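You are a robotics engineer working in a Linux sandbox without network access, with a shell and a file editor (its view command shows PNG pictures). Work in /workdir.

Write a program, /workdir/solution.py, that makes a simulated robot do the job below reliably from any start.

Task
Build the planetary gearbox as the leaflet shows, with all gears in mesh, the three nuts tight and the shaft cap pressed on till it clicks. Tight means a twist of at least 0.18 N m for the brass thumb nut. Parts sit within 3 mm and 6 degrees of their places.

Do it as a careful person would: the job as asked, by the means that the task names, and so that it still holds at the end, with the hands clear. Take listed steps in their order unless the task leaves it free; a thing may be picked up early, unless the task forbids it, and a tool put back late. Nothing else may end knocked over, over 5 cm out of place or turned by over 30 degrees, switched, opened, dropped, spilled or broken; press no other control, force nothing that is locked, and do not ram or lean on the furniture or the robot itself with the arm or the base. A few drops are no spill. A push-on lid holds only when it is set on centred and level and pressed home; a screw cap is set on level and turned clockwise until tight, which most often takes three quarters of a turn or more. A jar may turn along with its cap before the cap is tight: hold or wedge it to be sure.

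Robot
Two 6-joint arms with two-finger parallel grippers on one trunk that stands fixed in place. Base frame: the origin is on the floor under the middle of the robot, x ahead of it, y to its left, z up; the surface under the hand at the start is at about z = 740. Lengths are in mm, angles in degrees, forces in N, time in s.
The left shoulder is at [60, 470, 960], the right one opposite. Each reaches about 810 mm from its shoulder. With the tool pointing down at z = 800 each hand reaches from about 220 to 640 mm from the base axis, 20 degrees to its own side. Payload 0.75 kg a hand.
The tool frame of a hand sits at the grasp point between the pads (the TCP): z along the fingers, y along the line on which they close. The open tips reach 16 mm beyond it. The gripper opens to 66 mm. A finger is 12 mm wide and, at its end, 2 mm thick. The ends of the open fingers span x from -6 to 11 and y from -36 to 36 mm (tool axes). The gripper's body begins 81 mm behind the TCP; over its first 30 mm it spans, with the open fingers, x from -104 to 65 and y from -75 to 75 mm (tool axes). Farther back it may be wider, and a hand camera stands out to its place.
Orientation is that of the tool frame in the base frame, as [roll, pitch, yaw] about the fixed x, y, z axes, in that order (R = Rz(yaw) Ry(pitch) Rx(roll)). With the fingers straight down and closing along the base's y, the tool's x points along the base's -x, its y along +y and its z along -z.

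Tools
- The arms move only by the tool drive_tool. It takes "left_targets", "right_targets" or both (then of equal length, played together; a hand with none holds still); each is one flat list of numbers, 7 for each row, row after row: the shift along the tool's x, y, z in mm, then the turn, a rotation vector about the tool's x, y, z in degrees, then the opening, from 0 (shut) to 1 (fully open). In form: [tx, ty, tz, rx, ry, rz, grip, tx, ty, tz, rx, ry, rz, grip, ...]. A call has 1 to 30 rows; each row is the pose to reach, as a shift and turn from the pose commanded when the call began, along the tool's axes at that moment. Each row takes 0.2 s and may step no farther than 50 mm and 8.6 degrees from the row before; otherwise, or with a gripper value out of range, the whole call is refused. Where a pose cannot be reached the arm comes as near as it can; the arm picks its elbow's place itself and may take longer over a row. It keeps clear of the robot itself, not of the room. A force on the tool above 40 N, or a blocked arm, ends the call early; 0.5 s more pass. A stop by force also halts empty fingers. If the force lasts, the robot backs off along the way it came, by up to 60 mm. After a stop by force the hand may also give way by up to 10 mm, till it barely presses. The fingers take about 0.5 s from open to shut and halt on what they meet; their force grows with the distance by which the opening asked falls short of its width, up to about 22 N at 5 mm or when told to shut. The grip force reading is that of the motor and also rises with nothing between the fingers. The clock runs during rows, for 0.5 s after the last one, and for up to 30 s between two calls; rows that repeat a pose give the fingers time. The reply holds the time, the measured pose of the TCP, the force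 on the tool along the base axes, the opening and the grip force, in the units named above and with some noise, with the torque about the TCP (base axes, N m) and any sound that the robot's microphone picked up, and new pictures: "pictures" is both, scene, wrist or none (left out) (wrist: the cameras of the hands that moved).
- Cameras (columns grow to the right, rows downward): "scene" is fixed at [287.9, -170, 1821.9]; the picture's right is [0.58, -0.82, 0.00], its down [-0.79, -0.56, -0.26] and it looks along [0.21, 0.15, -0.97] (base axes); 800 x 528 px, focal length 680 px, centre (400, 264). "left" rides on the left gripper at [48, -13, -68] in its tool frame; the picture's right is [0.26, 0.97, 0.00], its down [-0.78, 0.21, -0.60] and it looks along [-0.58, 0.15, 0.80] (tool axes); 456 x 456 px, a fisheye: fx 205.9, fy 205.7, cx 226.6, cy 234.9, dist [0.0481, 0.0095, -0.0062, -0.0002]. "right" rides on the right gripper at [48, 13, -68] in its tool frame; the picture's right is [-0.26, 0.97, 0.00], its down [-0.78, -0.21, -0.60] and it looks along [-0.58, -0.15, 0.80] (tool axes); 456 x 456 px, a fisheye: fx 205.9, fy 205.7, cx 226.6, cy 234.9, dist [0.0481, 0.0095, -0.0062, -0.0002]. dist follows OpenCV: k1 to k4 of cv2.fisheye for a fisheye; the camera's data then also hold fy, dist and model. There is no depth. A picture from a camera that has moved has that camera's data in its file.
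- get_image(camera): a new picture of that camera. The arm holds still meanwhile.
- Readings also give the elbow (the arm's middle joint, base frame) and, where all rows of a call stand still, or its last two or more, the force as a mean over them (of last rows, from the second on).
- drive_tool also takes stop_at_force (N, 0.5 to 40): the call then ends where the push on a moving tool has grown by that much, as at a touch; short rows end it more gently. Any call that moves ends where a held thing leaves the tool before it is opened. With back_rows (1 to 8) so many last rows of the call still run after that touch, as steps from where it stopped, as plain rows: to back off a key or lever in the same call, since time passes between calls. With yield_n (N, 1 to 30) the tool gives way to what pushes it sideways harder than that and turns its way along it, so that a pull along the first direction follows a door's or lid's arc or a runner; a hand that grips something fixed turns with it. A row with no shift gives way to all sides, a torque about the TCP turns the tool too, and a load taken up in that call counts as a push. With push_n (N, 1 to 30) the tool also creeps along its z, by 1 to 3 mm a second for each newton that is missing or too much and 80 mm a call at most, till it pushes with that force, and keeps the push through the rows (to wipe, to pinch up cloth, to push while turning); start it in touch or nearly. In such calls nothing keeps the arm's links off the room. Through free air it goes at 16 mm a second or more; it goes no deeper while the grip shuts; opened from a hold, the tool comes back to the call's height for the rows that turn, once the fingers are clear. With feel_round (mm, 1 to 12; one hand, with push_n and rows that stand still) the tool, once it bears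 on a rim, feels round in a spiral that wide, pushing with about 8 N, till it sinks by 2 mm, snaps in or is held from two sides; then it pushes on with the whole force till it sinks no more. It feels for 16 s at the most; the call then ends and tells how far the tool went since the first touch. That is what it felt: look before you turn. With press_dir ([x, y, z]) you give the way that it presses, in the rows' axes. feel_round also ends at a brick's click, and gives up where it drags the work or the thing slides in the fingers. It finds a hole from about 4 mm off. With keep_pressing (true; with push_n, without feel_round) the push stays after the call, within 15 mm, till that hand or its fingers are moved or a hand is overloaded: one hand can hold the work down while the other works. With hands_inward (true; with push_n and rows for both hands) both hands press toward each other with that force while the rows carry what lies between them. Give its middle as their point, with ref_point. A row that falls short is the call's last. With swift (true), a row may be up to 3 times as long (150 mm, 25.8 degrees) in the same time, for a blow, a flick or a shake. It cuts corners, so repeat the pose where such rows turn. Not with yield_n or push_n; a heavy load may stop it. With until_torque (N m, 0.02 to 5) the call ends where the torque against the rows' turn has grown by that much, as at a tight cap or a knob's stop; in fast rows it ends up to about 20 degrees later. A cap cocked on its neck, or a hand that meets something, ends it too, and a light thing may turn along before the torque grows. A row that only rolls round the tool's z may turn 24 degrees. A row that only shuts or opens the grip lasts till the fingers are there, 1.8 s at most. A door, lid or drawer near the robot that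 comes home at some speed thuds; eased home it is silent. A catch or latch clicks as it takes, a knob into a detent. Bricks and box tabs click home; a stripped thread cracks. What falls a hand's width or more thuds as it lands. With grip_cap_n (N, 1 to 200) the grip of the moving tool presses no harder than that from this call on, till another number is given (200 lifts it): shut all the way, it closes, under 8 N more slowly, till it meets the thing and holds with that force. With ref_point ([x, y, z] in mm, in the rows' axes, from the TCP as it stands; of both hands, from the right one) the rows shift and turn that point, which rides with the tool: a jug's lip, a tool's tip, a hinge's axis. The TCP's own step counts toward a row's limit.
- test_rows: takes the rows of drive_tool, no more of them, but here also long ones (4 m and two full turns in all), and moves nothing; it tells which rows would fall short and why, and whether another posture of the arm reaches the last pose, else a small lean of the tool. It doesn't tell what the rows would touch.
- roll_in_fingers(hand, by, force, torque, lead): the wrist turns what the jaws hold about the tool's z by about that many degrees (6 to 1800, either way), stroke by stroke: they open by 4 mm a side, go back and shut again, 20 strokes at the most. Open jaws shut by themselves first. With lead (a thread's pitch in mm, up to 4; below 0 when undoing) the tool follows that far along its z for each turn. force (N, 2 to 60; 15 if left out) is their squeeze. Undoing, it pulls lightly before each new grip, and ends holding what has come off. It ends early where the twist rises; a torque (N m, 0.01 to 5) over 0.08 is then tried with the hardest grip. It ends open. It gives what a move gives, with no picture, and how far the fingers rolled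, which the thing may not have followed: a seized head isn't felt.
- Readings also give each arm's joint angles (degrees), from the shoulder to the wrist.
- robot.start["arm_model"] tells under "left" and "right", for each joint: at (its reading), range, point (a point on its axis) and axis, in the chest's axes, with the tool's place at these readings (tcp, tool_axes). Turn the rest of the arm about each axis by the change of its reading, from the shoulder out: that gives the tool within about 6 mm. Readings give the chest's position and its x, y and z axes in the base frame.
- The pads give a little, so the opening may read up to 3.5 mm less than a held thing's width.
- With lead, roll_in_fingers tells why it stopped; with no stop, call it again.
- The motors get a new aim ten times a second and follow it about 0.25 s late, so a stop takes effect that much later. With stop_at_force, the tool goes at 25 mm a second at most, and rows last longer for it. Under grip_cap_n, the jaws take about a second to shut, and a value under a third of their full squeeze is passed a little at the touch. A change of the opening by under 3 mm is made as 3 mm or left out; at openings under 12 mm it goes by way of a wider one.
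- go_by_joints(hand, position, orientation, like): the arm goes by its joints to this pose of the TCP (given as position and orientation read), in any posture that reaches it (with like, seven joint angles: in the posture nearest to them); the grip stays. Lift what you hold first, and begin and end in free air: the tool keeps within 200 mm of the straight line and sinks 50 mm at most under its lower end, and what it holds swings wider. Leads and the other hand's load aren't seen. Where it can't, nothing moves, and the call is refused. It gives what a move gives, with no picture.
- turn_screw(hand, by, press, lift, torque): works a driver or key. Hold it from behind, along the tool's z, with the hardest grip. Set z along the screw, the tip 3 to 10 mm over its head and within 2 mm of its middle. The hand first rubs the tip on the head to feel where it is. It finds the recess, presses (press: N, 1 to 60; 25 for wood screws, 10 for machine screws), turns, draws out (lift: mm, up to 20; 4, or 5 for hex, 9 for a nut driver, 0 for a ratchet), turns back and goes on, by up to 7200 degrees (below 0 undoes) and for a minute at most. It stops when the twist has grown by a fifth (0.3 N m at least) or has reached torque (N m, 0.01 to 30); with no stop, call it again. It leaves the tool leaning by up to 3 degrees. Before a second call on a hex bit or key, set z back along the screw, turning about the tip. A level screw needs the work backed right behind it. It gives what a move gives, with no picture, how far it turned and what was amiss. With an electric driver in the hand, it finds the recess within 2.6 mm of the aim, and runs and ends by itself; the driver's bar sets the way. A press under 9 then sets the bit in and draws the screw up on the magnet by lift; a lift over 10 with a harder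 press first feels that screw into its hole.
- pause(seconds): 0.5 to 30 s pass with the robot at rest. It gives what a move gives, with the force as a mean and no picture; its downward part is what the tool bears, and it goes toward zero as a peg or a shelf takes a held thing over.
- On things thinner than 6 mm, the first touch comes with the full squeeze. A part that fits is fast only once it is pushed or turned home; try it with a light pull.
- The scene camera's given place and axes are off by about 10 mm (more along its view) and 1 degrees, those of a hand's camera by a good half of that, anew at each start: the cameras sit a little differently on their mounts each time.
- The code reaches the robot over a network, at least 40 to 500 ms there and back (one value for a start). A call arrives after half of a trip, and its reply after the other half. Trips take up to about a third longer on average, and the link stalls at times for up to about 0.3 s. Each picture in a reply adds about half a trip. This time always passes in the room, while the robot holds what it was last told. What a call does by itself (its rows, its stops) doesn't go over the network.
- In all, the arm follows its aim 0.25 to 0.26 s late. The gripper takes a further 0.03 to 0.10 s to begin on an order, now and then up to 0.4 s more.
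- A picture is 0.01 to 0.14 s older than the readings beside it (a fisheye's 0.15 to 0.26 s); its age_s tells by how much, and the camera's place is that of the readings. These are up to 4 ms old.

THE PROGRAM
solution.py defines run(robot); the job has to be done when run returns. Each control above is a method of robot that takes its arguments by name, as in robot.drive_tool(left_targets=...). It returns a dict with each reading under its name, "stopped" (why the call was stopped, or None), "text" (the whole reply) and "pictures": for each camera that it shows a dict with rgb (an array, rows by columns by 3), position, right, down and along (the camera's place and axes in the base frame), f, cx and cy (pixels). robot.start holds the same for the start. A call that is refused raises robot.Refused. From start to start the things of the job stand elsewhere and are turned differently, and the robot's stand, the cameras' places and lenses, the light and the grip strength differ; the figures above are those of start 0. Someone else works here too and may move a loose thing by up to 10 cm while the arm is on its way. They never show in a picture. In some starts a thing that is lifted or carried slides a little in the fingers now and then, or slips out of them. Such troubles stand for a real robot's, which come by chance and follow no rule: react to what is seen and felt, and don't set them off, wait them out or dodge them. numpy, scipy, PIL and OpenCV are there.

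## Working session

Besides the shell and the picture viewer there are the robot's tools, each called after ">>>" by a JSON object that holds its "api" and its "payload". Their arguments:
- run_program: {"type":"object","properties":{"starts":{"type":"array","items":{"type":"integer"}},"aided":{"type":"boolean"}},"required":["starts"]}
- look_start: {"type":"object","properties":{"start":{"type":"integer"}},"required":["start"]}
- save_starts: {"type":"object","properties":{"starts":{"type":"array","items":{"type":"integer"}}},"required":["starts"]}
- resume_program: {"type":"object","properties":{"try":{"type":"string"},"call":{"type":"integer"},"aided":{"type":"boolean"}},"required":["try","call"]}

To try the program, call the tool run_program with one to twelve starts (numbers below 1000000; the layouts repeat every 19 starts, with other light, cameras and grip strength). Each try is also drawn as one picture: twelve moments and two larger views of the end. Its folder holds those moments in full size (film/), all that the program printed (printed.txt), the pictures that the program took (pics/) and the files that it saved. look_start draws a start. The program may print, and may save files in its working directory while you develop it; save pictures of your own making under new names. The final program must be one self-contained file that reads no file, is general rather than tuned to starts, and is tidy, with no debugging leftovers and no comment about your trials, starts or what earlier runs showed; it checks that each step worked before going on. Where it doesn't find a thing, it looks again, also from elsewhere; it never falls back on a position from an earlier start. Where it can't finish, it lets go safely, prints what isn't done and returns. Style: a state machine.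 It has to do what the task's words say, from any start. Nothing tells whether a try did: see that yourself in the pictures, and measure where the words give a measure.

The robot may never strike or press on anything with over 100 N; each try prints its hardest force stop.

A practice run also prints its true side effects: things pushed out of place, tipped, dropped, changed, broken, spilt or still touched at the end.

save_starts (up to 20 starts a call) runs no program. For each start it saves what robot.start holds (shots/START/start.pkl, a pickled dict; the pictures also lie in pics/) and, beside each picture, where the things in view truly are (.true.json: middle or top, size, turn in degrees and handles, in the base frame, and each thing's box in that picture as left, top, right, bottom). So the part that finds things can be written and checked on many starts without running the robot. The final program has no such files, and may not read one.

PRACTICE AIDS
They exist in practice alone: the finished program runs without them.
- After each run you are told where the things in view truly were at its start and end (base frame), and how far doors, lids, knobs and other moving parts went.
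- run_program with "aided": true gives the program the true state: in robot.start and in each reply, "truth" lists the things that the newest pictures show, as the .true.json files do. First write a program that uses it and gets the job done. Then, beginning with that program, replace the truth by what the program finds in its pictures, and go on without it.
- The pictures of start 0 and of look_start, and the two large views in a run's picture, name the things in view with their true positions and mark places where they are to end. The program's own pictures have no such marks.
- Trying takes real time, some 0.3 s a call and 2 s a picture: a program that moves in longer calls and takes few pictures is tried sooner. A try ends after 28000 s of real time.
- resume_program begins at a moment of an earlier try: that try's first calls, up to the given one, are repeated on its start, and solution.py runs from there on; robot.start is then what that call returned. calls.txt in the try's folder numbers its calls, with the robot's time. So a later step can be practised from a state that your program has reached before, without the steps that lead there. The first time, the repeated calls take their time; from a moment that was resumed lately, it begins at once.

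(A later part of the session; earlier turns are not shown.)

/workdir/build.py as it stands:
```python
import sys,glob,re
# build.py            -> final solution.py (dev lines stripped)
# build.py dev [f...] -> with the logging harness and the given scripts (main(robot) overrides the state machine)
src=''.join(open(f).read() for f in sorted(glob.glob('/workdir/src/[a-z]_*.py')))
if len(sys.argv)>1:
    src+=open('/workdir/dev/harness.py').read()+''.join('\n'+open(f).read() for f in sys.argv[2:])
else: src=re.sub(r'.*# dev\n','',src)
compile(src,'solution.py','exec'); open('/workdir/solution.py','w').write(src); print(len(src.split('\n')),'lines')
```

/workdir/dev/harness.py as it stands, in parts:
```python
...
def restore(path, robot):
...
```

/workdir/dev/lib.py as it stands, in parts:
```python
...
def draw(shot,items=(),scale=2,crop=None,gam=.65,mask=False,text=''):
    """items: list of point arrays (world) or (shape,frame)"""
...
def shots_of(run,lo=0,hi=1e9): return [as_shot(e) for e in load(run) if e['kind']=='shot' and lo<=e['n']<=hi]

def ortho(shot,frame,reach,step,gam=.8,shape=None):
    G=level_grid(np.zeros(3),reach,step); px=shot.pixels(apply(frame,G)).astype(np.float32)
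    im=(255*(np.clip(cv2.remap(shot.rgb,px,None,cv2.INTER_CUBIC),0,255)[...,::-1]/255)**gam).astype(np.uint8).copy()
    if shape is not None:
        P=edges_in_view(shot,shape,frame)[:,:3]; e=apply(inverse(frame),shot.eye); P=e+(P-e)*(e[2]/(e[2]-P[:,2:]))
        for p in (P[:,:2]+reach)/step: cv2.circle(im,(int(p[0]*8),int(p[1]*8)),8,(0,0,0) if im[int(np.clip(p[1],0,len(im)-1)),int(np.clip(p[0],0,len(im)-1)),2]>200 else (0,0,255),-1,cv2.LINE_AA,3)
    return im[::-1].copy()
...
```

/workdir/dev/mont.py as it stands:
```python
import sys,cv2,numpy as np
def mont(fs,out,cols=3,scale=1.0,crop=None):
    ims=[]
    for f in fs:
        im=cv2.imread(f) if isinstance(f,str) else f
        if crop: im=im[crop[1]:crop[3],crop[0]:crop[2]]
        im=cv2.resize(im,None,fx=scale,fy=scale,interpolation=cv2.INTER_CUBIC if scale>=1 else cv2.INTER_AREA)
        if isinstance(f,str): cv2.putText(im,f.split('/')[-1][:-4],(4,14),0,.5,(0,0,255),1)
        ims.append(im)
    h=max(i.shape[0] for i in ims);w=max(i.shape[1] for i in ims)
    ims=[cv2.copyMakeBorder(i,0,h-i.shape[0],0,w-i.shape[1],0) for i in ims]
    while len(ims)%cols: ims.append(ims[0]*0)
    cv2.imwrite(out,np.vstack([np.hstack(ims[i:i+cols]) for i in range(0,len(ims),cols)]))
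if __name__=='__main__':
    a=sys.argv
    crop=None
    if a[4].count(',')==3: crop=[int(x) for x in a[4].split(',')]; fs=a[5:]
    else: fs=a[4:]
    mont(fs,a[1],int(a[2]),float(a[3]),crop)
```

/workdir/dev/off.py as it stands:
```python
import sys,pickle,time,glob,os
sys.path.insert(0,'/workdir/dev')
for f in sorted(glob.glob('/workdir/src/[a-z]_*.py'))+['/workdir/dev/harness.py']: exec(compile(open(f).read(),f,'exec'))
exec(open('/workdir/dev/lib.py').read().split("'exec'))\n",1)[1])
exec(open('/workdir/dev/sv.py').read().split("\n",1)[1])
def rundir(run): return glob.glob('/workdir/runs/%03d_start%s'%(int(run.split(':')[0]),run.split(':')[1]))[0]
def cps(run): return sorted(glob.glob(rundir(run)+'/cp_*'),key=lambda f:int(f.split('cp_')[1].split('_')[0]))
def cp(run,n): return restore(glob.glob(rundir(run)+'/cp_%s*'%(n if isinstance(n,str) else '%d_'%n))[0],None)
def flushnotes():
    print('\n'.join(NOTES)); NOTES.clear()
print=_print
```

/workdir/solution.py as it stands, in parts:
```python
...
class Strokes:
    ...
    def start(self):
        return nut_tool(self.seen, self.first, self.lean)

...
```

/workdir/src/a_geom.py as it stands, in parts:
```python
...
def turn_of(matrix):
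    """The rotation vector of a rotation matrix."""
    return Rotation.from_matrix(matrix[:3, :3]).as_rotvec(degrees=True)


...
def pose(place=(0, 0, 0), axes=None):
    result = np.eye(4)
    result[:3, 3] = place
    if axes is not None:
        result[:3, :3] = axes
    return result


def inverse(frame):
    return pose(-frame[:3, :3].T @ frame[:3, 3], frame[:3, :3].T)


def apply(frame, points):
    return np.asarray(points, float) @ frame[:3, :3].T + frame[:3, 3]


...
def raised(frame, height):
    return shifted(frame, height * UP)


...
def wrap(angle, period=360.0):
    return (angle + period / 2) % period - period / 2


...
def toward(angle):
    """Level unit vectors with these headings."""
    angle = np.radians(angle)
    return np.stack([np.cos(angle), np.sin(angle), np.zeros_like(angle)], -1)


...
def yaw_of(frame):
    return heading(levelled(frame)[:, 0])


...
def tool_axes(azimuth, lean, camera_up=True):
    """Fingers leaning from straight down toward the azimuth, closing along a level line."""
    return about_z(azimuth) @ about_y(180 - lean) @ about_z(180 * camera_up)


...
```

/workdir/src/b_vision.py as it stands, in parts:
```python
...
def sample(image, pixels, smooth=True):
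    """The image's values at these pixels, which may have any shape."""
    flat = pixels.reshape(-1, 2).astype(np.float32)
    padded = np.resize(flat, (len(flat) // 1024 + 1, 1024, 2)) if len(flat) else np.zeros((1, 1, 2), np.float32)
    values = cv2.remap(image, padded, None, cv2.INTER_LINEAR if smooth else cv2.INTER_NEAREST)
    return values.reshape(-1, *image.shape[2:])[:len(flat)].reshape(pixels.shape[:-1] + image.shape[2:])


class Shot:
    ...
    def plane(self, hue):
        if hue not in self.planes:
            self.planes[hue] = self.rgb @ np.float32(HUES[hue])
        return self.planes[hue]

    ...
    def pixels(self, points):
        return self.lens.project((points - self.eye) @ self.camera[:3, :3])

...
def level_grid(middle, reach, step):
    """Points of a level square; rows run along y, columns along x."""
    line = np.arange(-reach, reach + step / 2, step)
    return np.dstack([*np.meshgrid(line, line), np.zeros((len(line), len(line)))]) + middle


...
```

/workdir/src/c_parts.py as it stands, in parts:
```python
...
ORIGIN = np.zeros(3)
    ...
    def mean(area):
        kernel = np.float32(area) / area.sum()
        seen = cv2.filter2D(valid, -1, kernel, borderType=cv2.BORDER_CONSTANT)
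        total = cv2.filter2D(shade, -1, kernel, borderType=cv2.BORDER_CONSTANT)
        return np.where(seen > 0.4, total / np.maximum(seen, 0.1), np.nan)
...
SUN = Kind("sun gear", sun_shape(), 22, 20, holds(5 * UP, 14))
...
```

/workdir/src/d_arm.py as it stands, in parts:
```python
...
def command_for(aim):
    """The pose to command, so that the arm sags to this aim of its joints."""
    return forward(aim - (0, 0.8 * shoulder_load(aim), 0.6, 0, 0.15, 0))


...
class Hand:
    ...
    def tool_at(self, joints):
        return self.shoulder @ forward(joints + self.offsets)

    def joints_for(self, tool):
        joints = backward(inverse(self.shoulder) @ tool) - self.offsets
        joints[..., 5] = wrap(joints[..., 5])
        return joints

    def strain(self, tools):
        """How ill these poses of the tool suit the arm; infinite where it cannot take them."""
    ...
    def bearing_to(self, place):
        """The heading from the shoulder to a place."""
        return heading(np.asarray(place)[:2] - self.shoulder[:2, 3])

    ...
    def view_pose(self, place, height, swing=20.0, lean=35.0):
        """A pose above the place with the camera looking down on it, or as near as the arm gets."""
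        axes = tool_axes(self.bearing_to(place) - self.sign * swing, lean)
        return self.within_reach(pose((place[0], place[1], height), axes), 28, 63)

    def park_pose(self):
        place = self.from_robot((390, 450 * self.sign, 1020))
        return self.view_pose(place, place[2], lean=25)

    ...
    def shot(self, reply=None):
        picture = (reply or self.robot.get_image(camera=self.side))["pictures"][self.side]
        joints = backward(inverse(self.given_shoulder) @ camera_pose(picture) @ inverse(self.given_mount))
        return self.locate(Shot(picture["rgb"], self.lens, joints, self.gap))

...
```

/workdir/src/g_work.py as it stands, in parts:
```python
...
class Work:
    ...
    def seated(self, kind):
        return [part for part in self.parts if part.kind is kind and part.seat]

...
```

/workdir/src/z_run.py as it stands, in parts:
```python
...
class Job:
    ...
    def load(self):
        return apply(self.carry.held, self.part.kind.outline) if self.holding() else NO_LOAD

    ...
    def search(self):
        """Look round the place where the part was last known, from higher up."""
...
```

View /workdir/v/a.png

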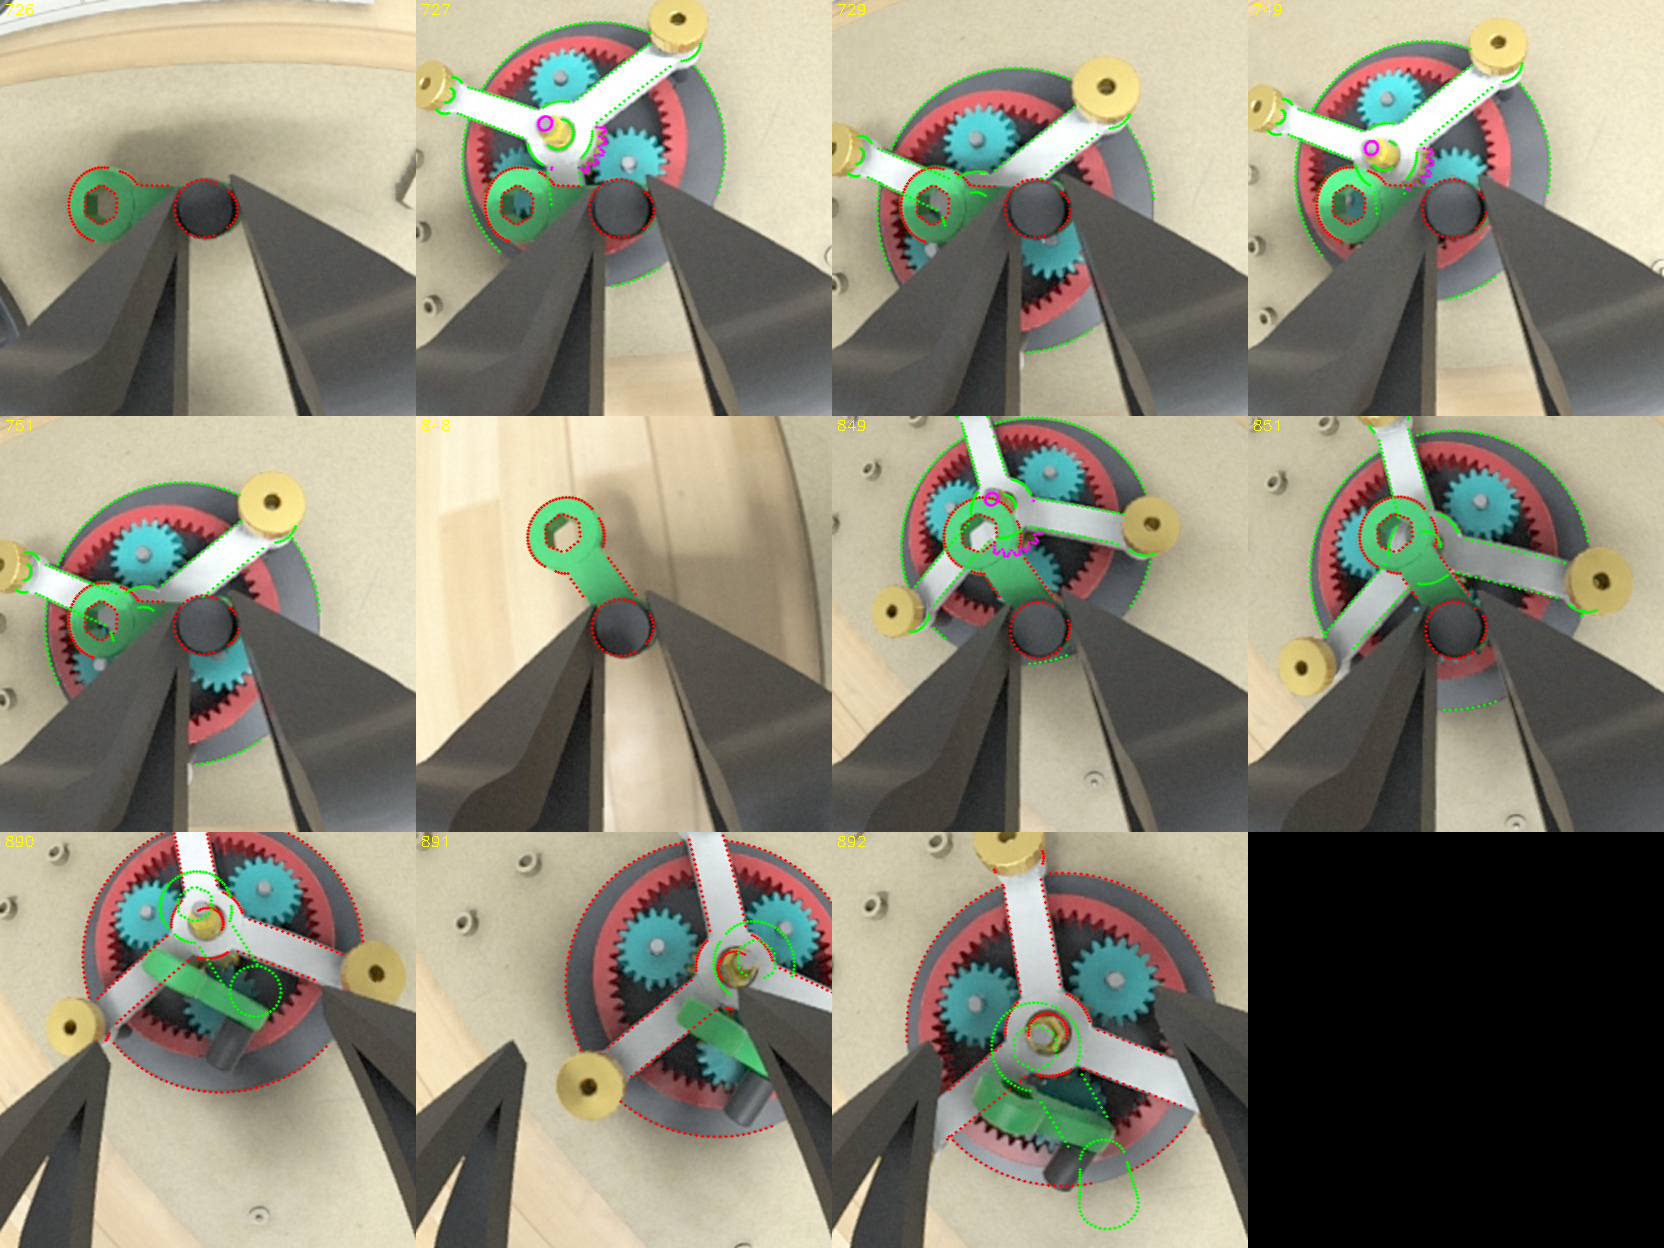

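```bash
cd /workdir/dev && cat lib.py sv.py | head -80; for s in 1 2 4 5 7 8 14 15 3; do grep -e 'check 12' -e 'check 7' ../runs/050_start$s/notes.txt | tr '\n' ' '; echo; done
```

```text
import sys,pickle,time,glob,os
sys.path.insert(0,'/workdir/dev')
for f in sorted(glob.glob('/workdir/src/[a-y]_*.py')): exec(compile(open(f).read(),f,'exec'))
from mont import mont
np.set_printoptions(precision=2,suppress=True,linewidth=200)
def rpy(o): return Rotation.from_euler('xyz',o,degrees=True).as_matrix()
def campose(p): return pose(p['position'],Rotation.from_matrix(np.array([p[k] for k in ('right','down','along')]).T).as_matrix())
SHO={'left':np.array([60,470,960.]),'right':np.array([60,-470,960.])}
def old_shots(run,side):
    L=pickle.load(open(run+'/log.pkl','rb'))
    E=[e for e in L if e['kind']=='pic' and e['side']==side and e['cam']==side]
    C=[inverse(pose(e['r'][side+'_position'],rpy(e['r'][side+'_orientation'])))@campose(e['pic']) for e in E]
    M=pose(np.mean([c[:3,3] for c in C],0),Rotation.from_matrix([c[:3,:3] for c in C]).mean().as_matrix())
    lens=Lens(E[0]['pic']); S=[]
    for e in E:
        s=Shot(e['pic']['rgb'],lens,backward(shifted(campose(e['pic'])@inverse(M),-SHO[side])),e['r'][side+'_finger_gap']); s.read=campose(e['pic'])@inverse(M); s.e=e; S.append(s)
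    return S,M
def draw(shot,items=(),scale=2,crop=None,gam=.65,mask=False,text=''):
    """items: list of point arrays (world) or (shape,frame)"""
    im=(255*(np.clip(shot.rgb[...,::-1],0,255)/255)**gam).astype(np.uint8)
    if mask: im[(shot.free>0)&(shot.free<1.5)]=(255,0,255)
    x0,y0,x1,y1=(0,0,456,456)
    if crop is not None:
        c=shot.pixels(np.array(crop[0],float)).round().astype(int); h=crop[1]; c=np.clip(c,h,456-h); x0,y0,x1,y1=c[0]-h,c[1]-h,c[0]+h,c[1]+h
    im=cv2.resize(im[y0:y1,x0:x1],None,fx=scale,fy=scale,interpolation=cv2.INTER_CUBIC)
    cols=[(0,0,255),(0,255,0),(255,0,255),(0,255,255),(255,255,0)]
    for k,it in enumerate(items):
        P=apply(it[1],edges_in_view(shot,*it)[:,:3]) if isinstance(it,tuple) else np.atleast_2d(it)
        for u in shot.pixels(P):
            p=((u-(x0,y0)+.5)*scale-.5); cv2.circle(im,(int(p[0]*8),int(p[1]*8)),7,cols[k%5],-1,cv2.LINE_AA,3)
    cv2.putText(im,str(text),(4,14),0,.5,(0,255,255),1)
    return im
_lens=[]
def load(run):
    if not os.path.isdir(run): run=glob.glob(f'/workdir/runs/{run}')[0] if '_start' in run else glob.glob('/workdir/runs/%03d_start%s'%(int(run.split(':')[0]),run.split(':')[1]))[0]
    L=pickle.load(open(run+'/log.pkl','rb'))
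    if not _lens: _lens.append(Lens(pickle.load(open('/workdir/shots/0/start.pkl','rb'))['pictures']['left']))
    return L
def as_shot(e):
    s=Shot(cv2.imdecode(e['jpg'],1),_lens[0],e['joints'],e['gap']); s.locate(e['camera'],e['mount']); s.n=e['n']; s.e=e; s.side=e['side']; s.marks=[]; return s
def shots_of(run,lo=0,hi=1e9): return [as_shot(e) for e in load(run) if e['kind']=='shot' and lo<=e['n']<=hi]

def ortho(shot,frame,reach,step,gam=.8,shape=None):
    G=level_grid(np.zeros(3),reach,step); px=shot.pixels(apply(frame,G)).astype(np.float32)
    im=(255*(np.clip(cv2.remap(shot.rgb,px,None,cv2.INTER_CUBIC),0,255)[...,::-1]/255)**gam).astype(np.uint8).copy()
    if shape is not None:
        P=edges_in_view(shot,shape,frame)[:,:3]; e=apply(inverse(frame),shot.eye); P=e+(P-e)*(e[2]/(e[2]-P[:,2:]))
        for p in (P[:,:2]+reach)/step: cv2.circle(im,(int(p[0]*8),int(p[1]*8)),8,(0,0,0) if im[int(np.clip(p[1],0,len(im)-1)),int(np.clip(p[0],0,len(im)-1)),2]>200 else (0,0,255),-1,cv2.LINE_AA,3)
    return im[::-1].copy()
def groups(build):
    ids=[]; old=Shape.add
    def add(self,places,*a,**k):
        ids.extend([sys._getframe(1).f_code.co_name[0]+str(round(float(np.linalg.norm(places-places.mean(0),axis=1).mean()),1))+'@%d'%np.hypot(*places.mean(0)[:2])]*len(places)); return old(self,places,*a,**k)
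    Shape.add=add; sh=build(); Shape.add=old; return sh,ids
def residuals(shots,build,frames):
    sh,ids=groups(build); out={}
    for s,F in zip(shots,frames):
        eye=apply(inverse(F),s.eye); P=sh.points.copy(); P[:,2]-=(((eye-P[:,:3])*P[:,6:9]).sum(1)>0)*P[:,9]
        ok=s.sees(apply(F,P[:,:3]),3.5)&~hidden_by(sh.solids,eye,P[:,:3]); rows,m,w=edge_equations(s,P[ok],inverse(s.camera)@F,3)
        mm=m/np.maximum((rows[:,3:]*P[ok,6:9]).sum(1),.1)
        for i,a,b in zip(np.array(ids)[ok],mm,w):
            if b>.2: out.setdefault(str(i),[]).append(a)
    return {k:'%.2f/%.2f'%(np.median(v),np.median(abs(v-np.median(v)))) for k,v in out.items()}
from lib import *
RUNS=['46:%d'%k for k in (19,17,1,5,6,27,30,35,15)]
def survey_shots(run):
    return [as_shot(e) for e in load(run) if e['kind']=='shot' and e.get('tag')=='survey']
def all_truth(run):
    T={}
    for e in load(run):
        t=e.get('truth') if e['kind']!='call' else e['r'].get('truth')
        if t:
            for th in (t['things'] if isinstance(t,dict) else t): T[(th['name'],)+tuple(np.round(th['centre']))]=th
    return list(T.values())
OFF={1:(50,0),4:(50,0),5:(0,100),7:(0,100),11:(0,100),14:(0,100),16:(0,100),6:(50,-50)}
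def origin(run): return np.array([525,10,758.])+np.r_[OFF.get(int(run.split(':')[1])%19,(0,0)),0]
NAMES={'dowel':DOWEL,'planet':PLANET,'bearing':BEARING,'sun':SUN,'ring gear':RING,'cover':COVER,'crank':CRANK,'nut':NUT,'cap':CAP}
def true_parts(run):
    O=origin(run); out=[]
    for t in all_truth(run):
 344 == check 7 left t 594.3  607 == check 12 right t 1108.4 
 360 == check 7 left t 695.6  603 == check 12 right t 1158.9 
 336 == check 7 left t 600.4  617 == check 12 right t 1115.5 
 338 == check 7 left t 624.5  720 == check 12 left t 1258.8 
 351 == check 7 left t 756.1  568 == check 12 left t 1217.9 
 327 == check 7 left t 525.3  530 == check 12 right t 920.8 
 315 == check 7 left t 684.3  563 == check 12 left t 1229.3 
 325 == check 7 left t 538.6  561 == check 12 right t 968.8 
 332 == check 7 left t 621.0  622 == check 12 right t 1177.5 
```

```bash
cd /workdir/dev && cat > hx.py <<'E'
from off import *
ims=[]
for s,n in ((1,607),(2,603),(4,617),(5,720),(7,568),(8,530),(14,563),(15,561),(3,622)):
    run='50:%d'%s
    f=[c for c in cps(run) if 'choose' in c and int(c.split('cp_')[1].split('_')[0])>=n][0]
    job=restore(f,None); sun=job.work.seated(SUN)[0]
    for sh in shots_of(run,n+1,n+3):
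        ims.append(ortho(sh,raised(sun.frame,31),14,0.14,gam=1.0))
mont(ims,'/workdir/v/a.png',9,1)
E
python3 hx.py
```

```text
(no output)
```

View /workdir/v/a.png

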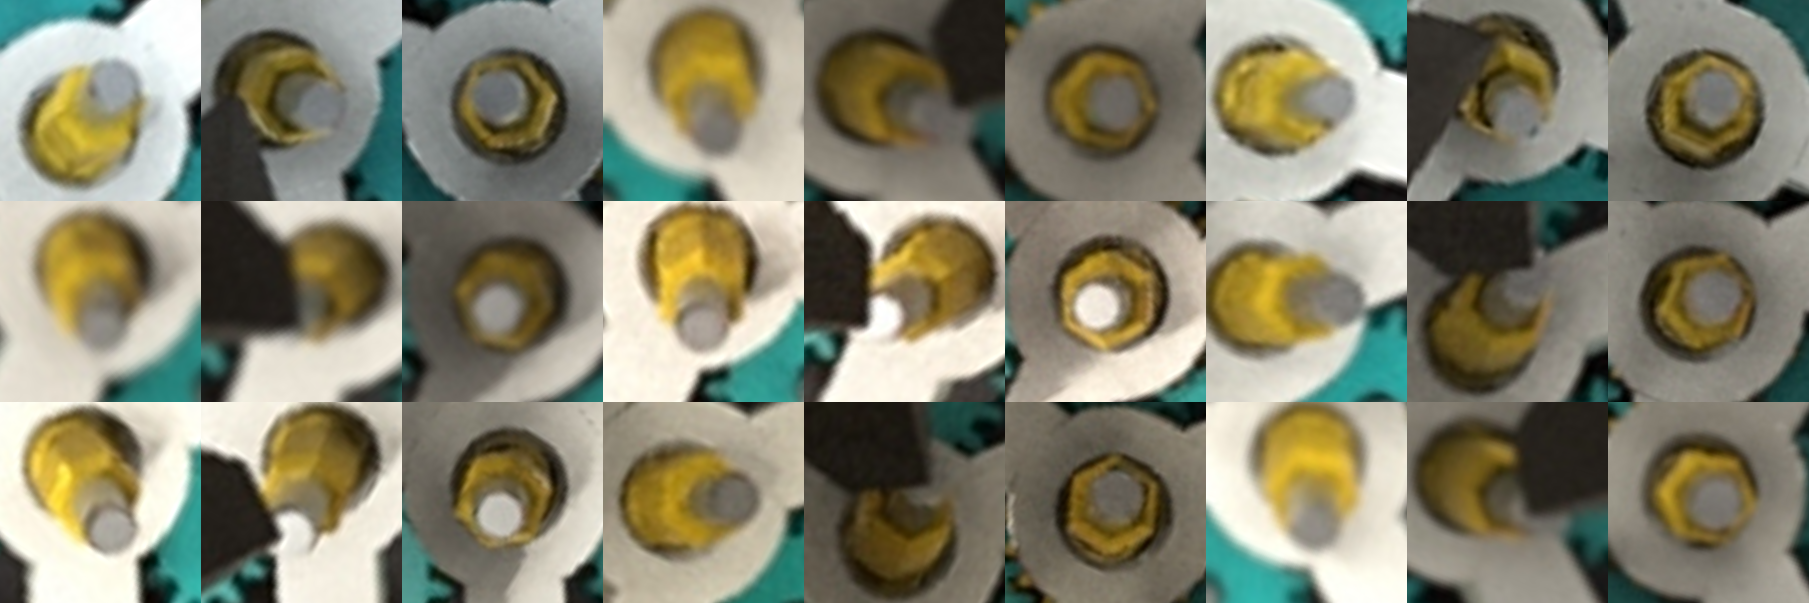

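```bash
cd /workdir/dev && cat > hx.py <<'E'
from off import *
ims=[]
def hex_phase(shot, frame, r=5.3, d=1.1, hue='yellow'):
    angles=np.arange(0,60,4.)
    sides=angles[:,None]+np.arange(0,360,60.)
    along=np.linspace(-2.6,2.6,7)[:,None,None,None]
    shifts=level_grid(ORIGIN,2.1,0.3).reshape(-1,3)[:,None,None,None]
    def val(rad): return sample(shot.plane(hue), shot.pixels(apply(frame, shifts+rad*toward(sides)+along*rad/r*toward(sides+90))))
    sc=(val(r)-val(r+d)).mean((1,3))
    return angles, sc.max(0), shifts[sc.max(1).argmax()].ravel()
for s,n in ((1,607),(2,603),(4,617),(5,720),(7,568),(8,530),(14,563),(15,561),(3,622)):
    run='50:%d'%s
    f=[c for c in cps(run) if 'choose' in c and int(c.split('cp_')[1].split('_')[0])>=n][0]
    job=restore(f,None); sun=job.work.seated(SUN)[0]
    sh=shots_of(run,n+3,n+3)[0]
    t=[t for t in (sh.e['truth']['things'] if isinstance(sh.e['truth'],dict) else sh.e['truth']) if 'sun' in t['name']]
    out=[]
    for r,d,hue in ((5.3,1.2,'yellow'),(5.6,1.2,'yellow'),(5.0,1.5,'yellow')):
        a,sc,shf=hex_phase(sh,raised(sun.frame,30.5),r,d,hue)
        out.append('%2d %.1f/%.1f'%(a[sc.argmax()],sc.max(),np.sort(sc[abs(wrap(a-a[sc.argmax()],60))>17])[-1]))
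    print(s,out,shf[:2], 'yaw',round(yaw_of(sun.frame),1), [{k:v for k,v in x.items() if k in('turn','yaw','turn_deg')} for x in t])
    ims.append(ortho(sh,raised(sun.frame,31),10,0.1,gam=1.0))
print(t)
mont(ims,'/workdir/v/a.png',9,1)
E
python3 hx.py
```

```text
1 ['40 32.0/29.6', '40 36.5/33.6', '32 33.5/31.7'] [0. 0.] yaw 18.1 [{'yaw': -122.0}]
2 ['20 26.9/25.5', '28 32.7/30.9', '20 27.5/26.5'] [0.3 0. ] yaw 118.9 [{'yaw': -101.0}]
4 ['52 31.0/30.2', ' 0 35.8/34.6', '48 33.9/32.7'] [0.6 0.6] yaw 73.9 [{'yaw': -104.0}]
5 ['16 23.3/22.2', '16 26.4/24.9', '16 24.2/23.7'] [-0.3 -0.6] yaw 50.9 [{'yaw': -109.0}]
7 [' 0 44.7/42.0', ' 0 50.6/47.4', ' 0 47.0/44.5'] [-0.3 -0.3] yaw 54.9 [{'yaw': -126.0}]
8 ['36 32.9/31.6', '52 38.2/37.2', '36 36.0/33.9'] [0.3 0.3] yaw 37.4 [{'yaw': -103.0}]
14 ['44 38.5/36.4', '36 42.1/39.4', '44 40.7/38.1'] [-0.3 -0.3] yaw 27.2 [{'yaw': -112.0}]
15 [' 4 31.1/29.2', ' 0 36.8/33.7', '56 32.1/30.9'] [1.2 0.3] yaw 38.0 [{'yaw': -87.0}]
3 ['24 36.5/34.9', '20 43.6/42.6', '28 37.5/35.7'] [0.3 0.6] yaw 121.8 [{'yaw': -97.0}]
[{'name': 'sun gear', 'centre': [524.0, 9.0, 792.0], 'size': [40.0, 39.0, 61.0], 'yaw': -97.0, 'tilt': 0, 'foot_top_z': [761.0, 823.0]}]
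```

View /workdir/v/a.png

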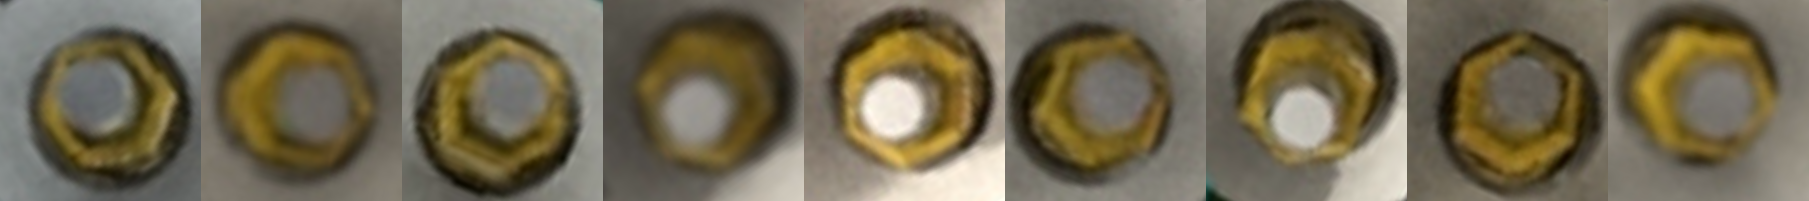

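```bash
cd /workdir && for s in 0 16 11; do echo "--- $s"; awk '/choose (8|10|12) /{c++} 1' runs/050_start$s/notes.txt | tail -75 | grep -e carry -e measured -e near -e beside -e '!!' | cut -c1-200 | head -16; done; cd dev; python3 - <<'E'
from off import *
ims=[]
for run,lo,hi in (('50:0',523,545),('50:16',356,378),('50:11',556,578)):
    for s in shots_of(run,lo,hi)[:6][1:5]:
        ims.append(draw(s,s.e['marks'],1,text=s.n))
mont(ims,'/workdir/v/a.png',4,1)
E
```

```text
--- 0
 502   measured [-167.1    80.38   -3.59] lean 0.0 yaw -3.08 0.99 374
 502   carry right 2.84  [-18. -32.  31.] lean 37 width 39.5 [ 55.  55.  68.  44.  34. 107.] [ 39.  49.  73.  40.  31. 117.]
 503   near [-0.04  0.2  -0.29  0.  ] 1.0 147 tool [ 1.65  2.26 27.08]
 504   near [-0.04  0.01 -0.07 -0.1 ] 1.0 147 tool [-0.38 -1.47  8.49]
 509   beside 4.12
 511   near [ 0.01 -0.21  0.27 -0.1 ] 1.0 147 tool [-0.26 -1.15 11.31]
 516   beside 4.36
 518   near [ 0.07  0.16 -0.37 -0.08] 1.0 147 tool [-0.43 -0.43 12.72]
 523   beside 4.64
 523 PRINT planet gear: the fingers do not get down beside it
 523 !! the fingers do not get down beside it
 528   measured [-167.01   80.41   -3.28] lean 0.0 yaw 17.02 0.98 367
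 528   carry right 2.84  [-18. -32.  31.] lean 37 width 39.5 [ 55.  55.  68.  44.  35. 107.] [ 39.  49.  73.  40.  31. 117.]
 529   near [-0.15  0.08 -0.38 -0.05] 1.0 147 tool [ 0.7   1.19 24.62]
 530   near [ 0.   -0.02 -0.05 -0.13] 1.0 147 tool [-0.72 -0.65  9.18]
 535   beside 4.39
--- 16
 332   measured [-163.88  128.59   -3.94] lean 0.0 yaw 13.91 0.98 417
 332   carry left 5.07  [35.  1. 31.] lean 33 width 39.5 [-51.  40. 100.  28.  64.  37.] [-41.  47.  76.  31.  32. 125.]
 333   near [ 0.04  0.27 -1.14 -0.11] 0.99 145 tool [ 0.93 -1.53 23.28]
 334   near [-0.03  0.12 -0.37 -0.16] 0.99 146 tool [ 0.23 -0.47 10.57]
 340   beside 3.69
 342   near [-0.01  0.05  0.2  -0.1 ] 0.97 143 tool [ 0.56 -1.99 12.05]
 348   beside 3.67
 350   near [ 0.08 -0.16 -0.18 -0.14] 0.97 142 tool [-0.36 -0.06 11.12]
 356   beside 4.14
 356 PRINT planet gear: the fingers do not get down beside it
 356 !! the fingers do not get down beside it
 361   measured [-163.84  128.31   -4.69] lean 0.0 yaw 33.98 0.65 273
 361   carry left 5.07  [35.  1. 31.] lean 33 width 39.5 [-52.  40. 100.  28.  64.  37.] [-41.  47.  76.  31.  32. 125.]
 362   near [-0.01  0.25 -1.14 -0.01] 0.95 140 tool [-0.17 -0.29 23.41]
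 363   near [-0.05  0.45  0.08 -0.03] 0.93 137 tool [ 0.5  -1.21 11.14]
 368   beside 3.99
--- 11
 544   measured [-198.61 -154.92   -6.2 ] lean 3.4 yaw 29.56 0.91 751
 544   carry left 3.09  [ 0. -0. 44.] lean 33 width 16 [-74.  44.  92.  54.  30.  94.] [-49.  39.  88.  41.  36. 102.]
 547   near [-0.24  0.01 -0.68  0.16] 0.81 296 tool [ 2.7   0.55 54.97]
 548   near [ 0.   -0.11  0.03  0.17] 0.8 293 tool [ 2.8   1.19 54.59]
 550   beside 54.0
 552   near [-0.15 -0.04 -0.72  0.09] 0.8 290 tool [ 3.89  1.12 55.02]
 554   beside 54.91
 556   near [ 0.1   0.16  0.5  -0.11] 0.86 314 tool [ 3.65  0.01 57.62]
 558   beside 57.28
 558 PRINT cover: the fingers do not get down beside it
 558 !! the fingers do not get down beside it
 565   measured [-198.95 -154.76   -5.65] lean 4.07 yaw 29.58 0.86 679
 565   carry left 3.21  [ 0. -0. 44.] lean 28 width 16 [-73.  44.  88.  42.  33. 106.] [-47.  40.  84.  31.  39. 112.]
 568   near [-0.2  -0.09 -0.98 -0.32] 0.88 320 tool [ 2.14  0.6  45.4 ]
 569   near [0.06 0.25 0.12 0.26] 0.88 322 tool [ 2.54  1.44 45.39]
 572   beside 43.85
```

View /workdir/v/a.png

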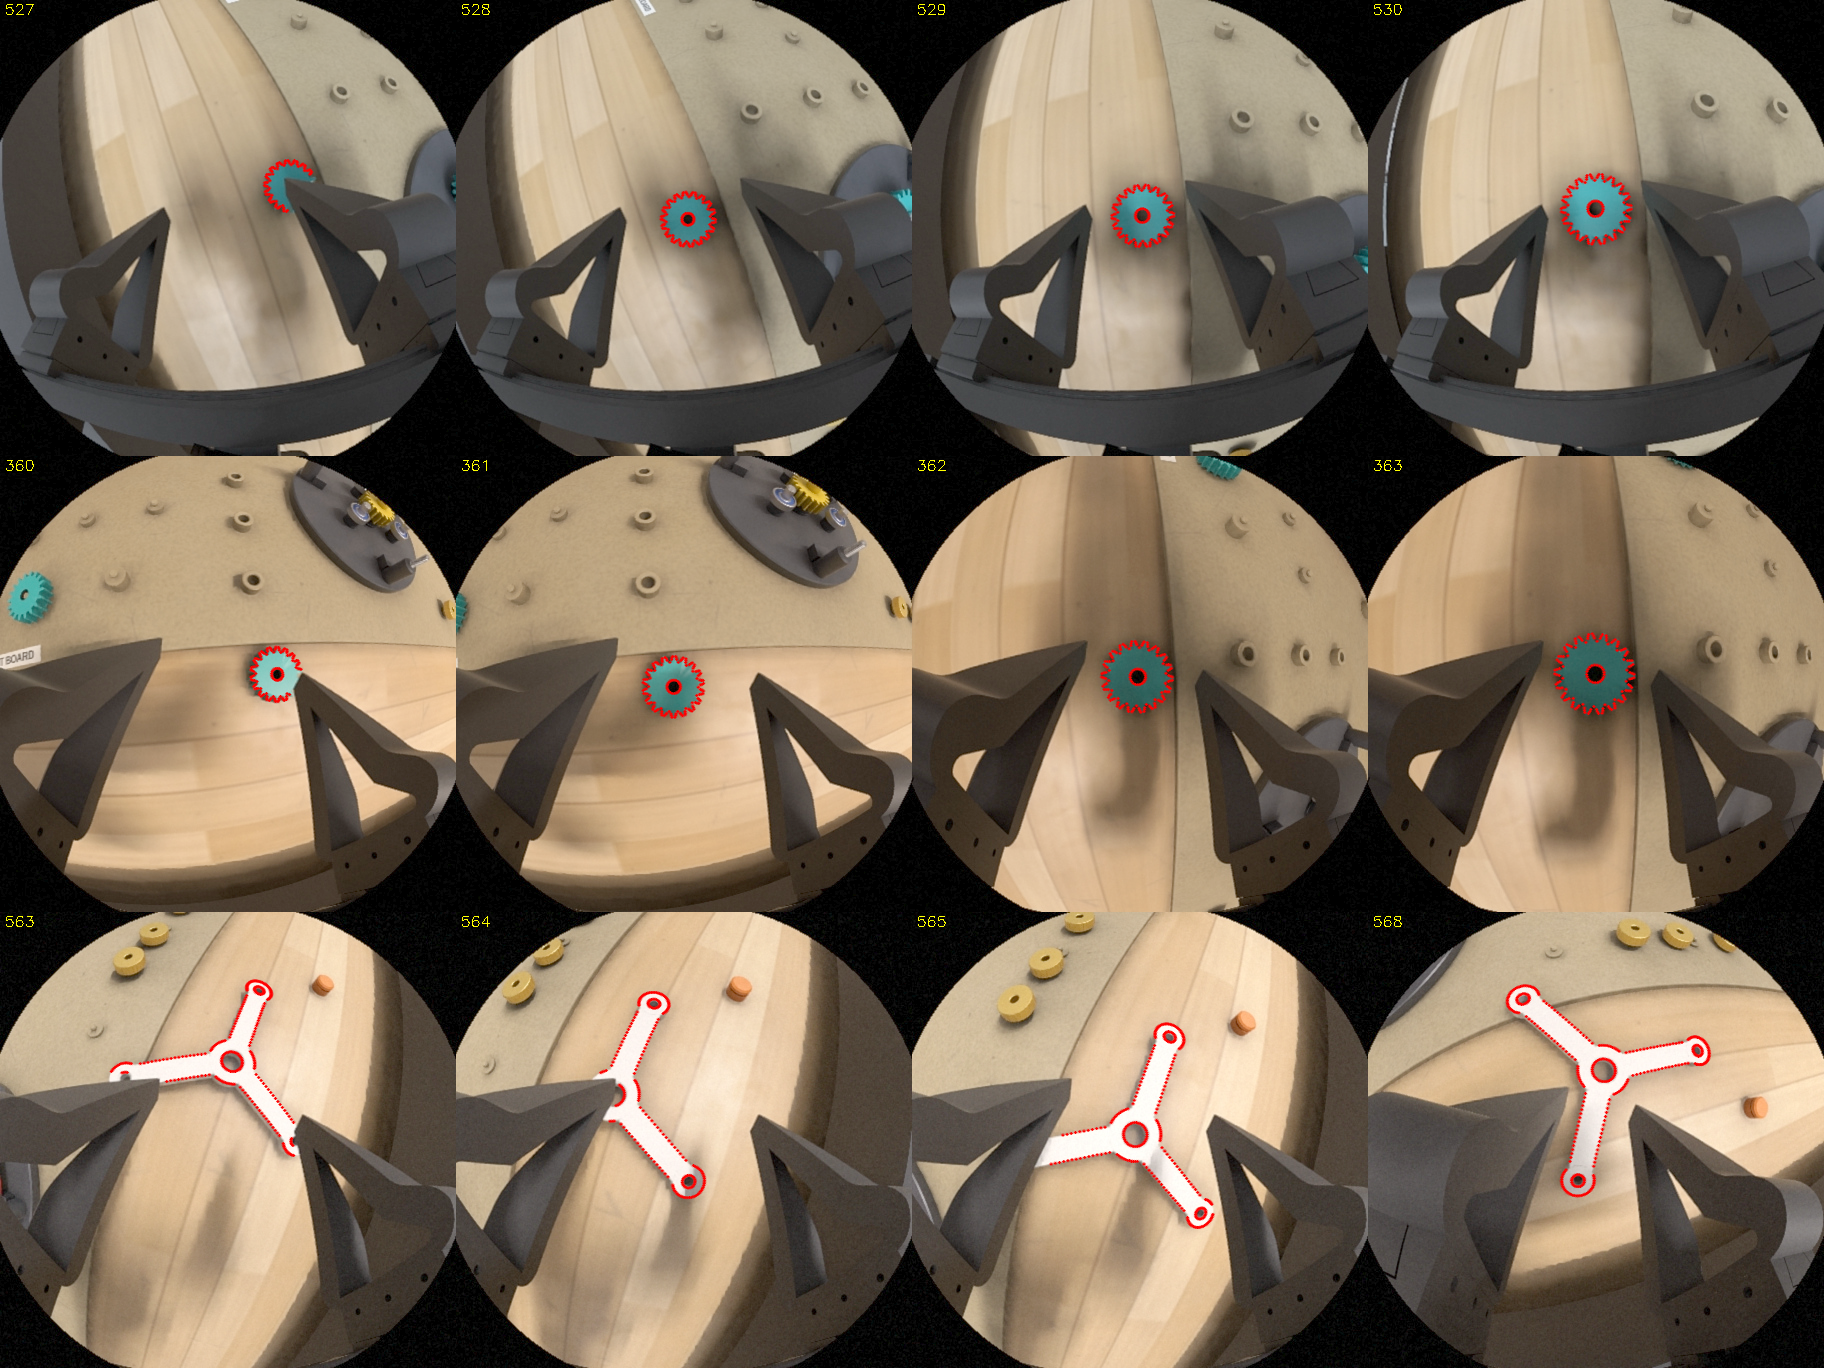

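```bash
cd /workdir/dev && python3 - <<'E'
from off import *
L=load('50:11')
for e in L:
    if e['kind']=='call' and 545<=e['n']<=550:
        r=e['r']; print(e['n'],len(e['k'].get('left_targets',[]))//7, [l for l in r['text'].split('\n') if not l.startswith(('left_','right_','chest','truth','t:'))][:3], r['left_position'], r['left_elbow'], r['left_force'], r['left_joint angles'])
E
ls ../runs/050_start11/ ../runs/050_start11/film | head -70 | grep -v cp_
```

```text
545 30 ["left joints allow a turn about the tool's z of: [180.0, -170.0]"] [286.2, -24.3, 806.1] [149.0, 264.9, 1167.9] [2.2, -3.5, -3.5] [66.5, 35.9, 0.0, 90.7, -6.0, 30.4, 3.9]
546 30 ["left hand out of reach, approached as far as the arm can: row 29 (row 29: the arm would meet the robot's body; short by 14.0 mm and 0.0 degrees)", "left joints allow a turn about the tool's z of: [70.0, -280.0]"] [285.6, -28.5, 812.9] [123.0, 251.9, 1165.2] [0.0, 1.2, 2.3] [74.0, 36.8, 0.0, 91.7, -45.0, 34.4, -104.1]
547 4 ["left joints allow a turn about the tool's z of: [70.0, -280.0]"] [285.5, -28.4, 812.6] [121.9, 250.9, 1165.0] [1.0, -0.1, 1.9] [74.0, 36.8, 0.0, 91.8, -45.0, 34.4, -104.1]
548 8 ["left hand out of reach, approached as far as the arm can: row 1 (row 1: the arm would meet the robot's body; short by 10.0 mm and 0.0 degrees)", "left joints allow a turn about the tool's z of: [70.0, -280.0]"] [285.4, -28.3, 812.4] [121.9, 250.9, 1165.0] [-0.4, 1.0, 2.2] [74.1, 36.8, 0.0, 91.8, -45.0, 34.4, -104.1]
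549 1 ["left hand out of reach, approached as far as the arm can: row 1 (row 1: the arm would meet the robot's body; short by 5.0 mm and 0.0 degrees)", "left joints allow a turn about the tool's z of: [70.0, -280.0]"] [285.4, -28.2, 812.3] [121.9, 250.9, 1165.0] [1.2, 0.9, 0.9] [74.1, 36.8, 0.0, 91.8, -45.0, 34.4, -104.1]
550 1 ["left hand out of reach, approached as far as the arm can: row 1 (row 1: the arm would meet the robot's body; short by 5.0 mm and 0.0 degrees)", "left joints allow a turn about the tool's z of: [70.0, -280.0]"] [285.3, -28.1, 812.1] [121.9, 250.9, 1165.0] [0.9, 0.2, 2.1] [74.1, 36.8, 0.0, 91.8, -45.0, 34.4, -104.1]
../runs/050_start11/:
calls.txt
film
film.png
log.pkl
notes.txt
pics
printed.txt
solution.py

../runs/050_start11/film:
00_0s.png
```

```bash
cd /workdir/dev && python3 - <<'E'
from off import *
import re
for s in (0,1,2,3,4,5,7,8,11,14,15,16):
    L=load('50:%d'%s); out=[]
    for e in L:
        if e['kind']=='call':
            for l in e['r']['text'].split('\n'):
                if 'out of reach' in l:
                    m=re.search(r'\(row \d+: (.*?); short by ([\d.]+) mm and ([\d.]+)',l)
                    out.append((e['n'],l[0],m.group(1)[-22:] if m else l, m and m.group(2), m and m.group(3)))
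    print(s,len(out),out[:7])
E
```

```text
0 0 []
1 0 []
2 0 []
3 0 []
4 0 []
5 0 []
7 0 []
8 0 []
11 59 [(317, 'l', " meet the robot's body", '31.0', '1.0'), (318, 'l', " meet the robot's body", '27.0', '1.0'), (534, 'r', " meet the robot's body", '9.0', '1.0'), (535, 'r', " meet the robot's body", '6.0', '1.0'), (536, 'r', " meet the robot's body", '5.0', '0.0'), (546, 'l', " meet the robot's body", '14.0', '0.0'), (548, 'l', " meet the robot's body", '10.0', '0.0')]
14 0 []
15 1 [(467, 'l', '(1 is at the shoulder)', '3.0', '0.0')]
16 4 [(359, 'l', " meet the robot's body", '12.0', '4.0'), (385, 'l', " meet the robot's body", '10.0', '3.0'), (411, 'l', " meet the robot's body", '15.0', '5.0'), (437, 'l', " meet the robot's body", '12.0', '4.0')]
```

View /workdir/runs/050_start11/film.png

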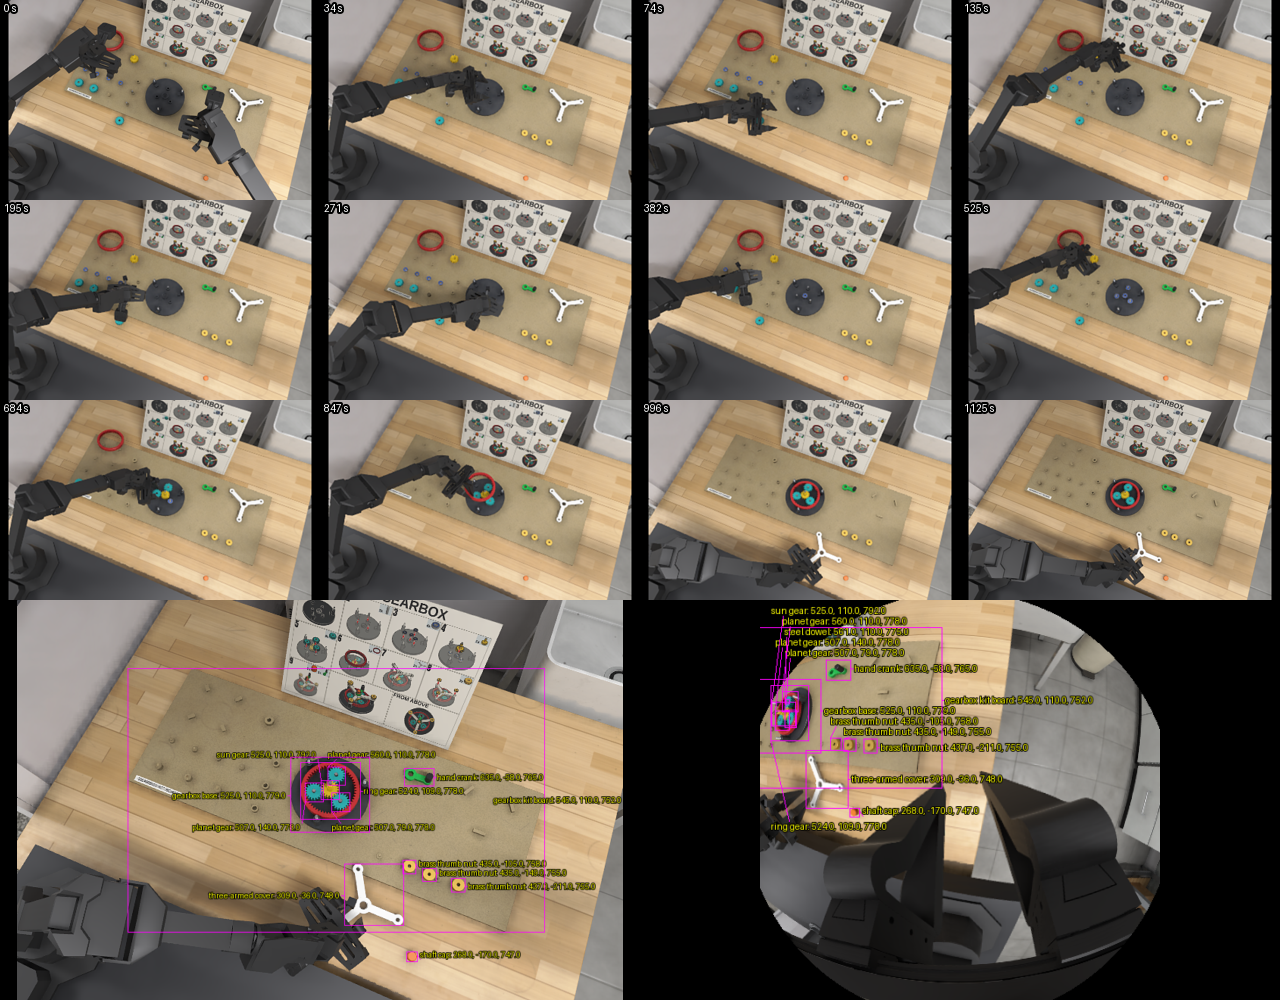

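```bash
cd /workdir && cat > dev/x54.py <<'E'
def main(robot):
    job = Job(robot)
    for hand in job.hands:
        hand.move(hand.park_pose(), pace=45)
    rng = np.random.default_rng(int(robot.start['left_position'][0] * 10))
    out = []
    for hand in job.hands:
        hand.move(hand.view_pose(np.array([450, 100 * hand.sign, 0.]), 860), pace=45)
        now = hand.shoulder @ command_for(hand.aim)
        n = 0
        while n < 260:
            place = np.array([rng.uniform(220, 420), hand.sign * rng.uniform(-200, 400), rng.choice([745, 760, 790, 850, 900])])
            tool = pose(place, tool_axes(hand.bearing_to(place) + rng.uniform(-80, 80), rng.uniform(20, 50)))
            j = hand.joints_for(tool)
            if not np.isfinite(hand.strain(tool)) or np.sign(j[5]) != hand.side_of_wrist:
                continue
            n += 1
            rows = []
            for jj in np.linspace(hand.joints, j, 7)[1:]:
                move = inverse(now) @ hand.tool_at(jj)
                rows += [*move[:3, 3], *turn_of(move), 1.0]
            try:
                r = robot.robot.test_rows(**{hand.side + '_targets': [float(x) for x in rows]})
                out.append((hand.side, j, tool, r['text']))
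            except robot.Refused as e:
                out.append((hand.side, j, tool, 'REFUSED ' + str(e)))
        hand.move(hand.park_pose(), pace=45)
    pickle.dump(out, open('body.pkl', 'wb'))
E
python3 build.py dev dev/x54.py
```

```text
2372 lines
```

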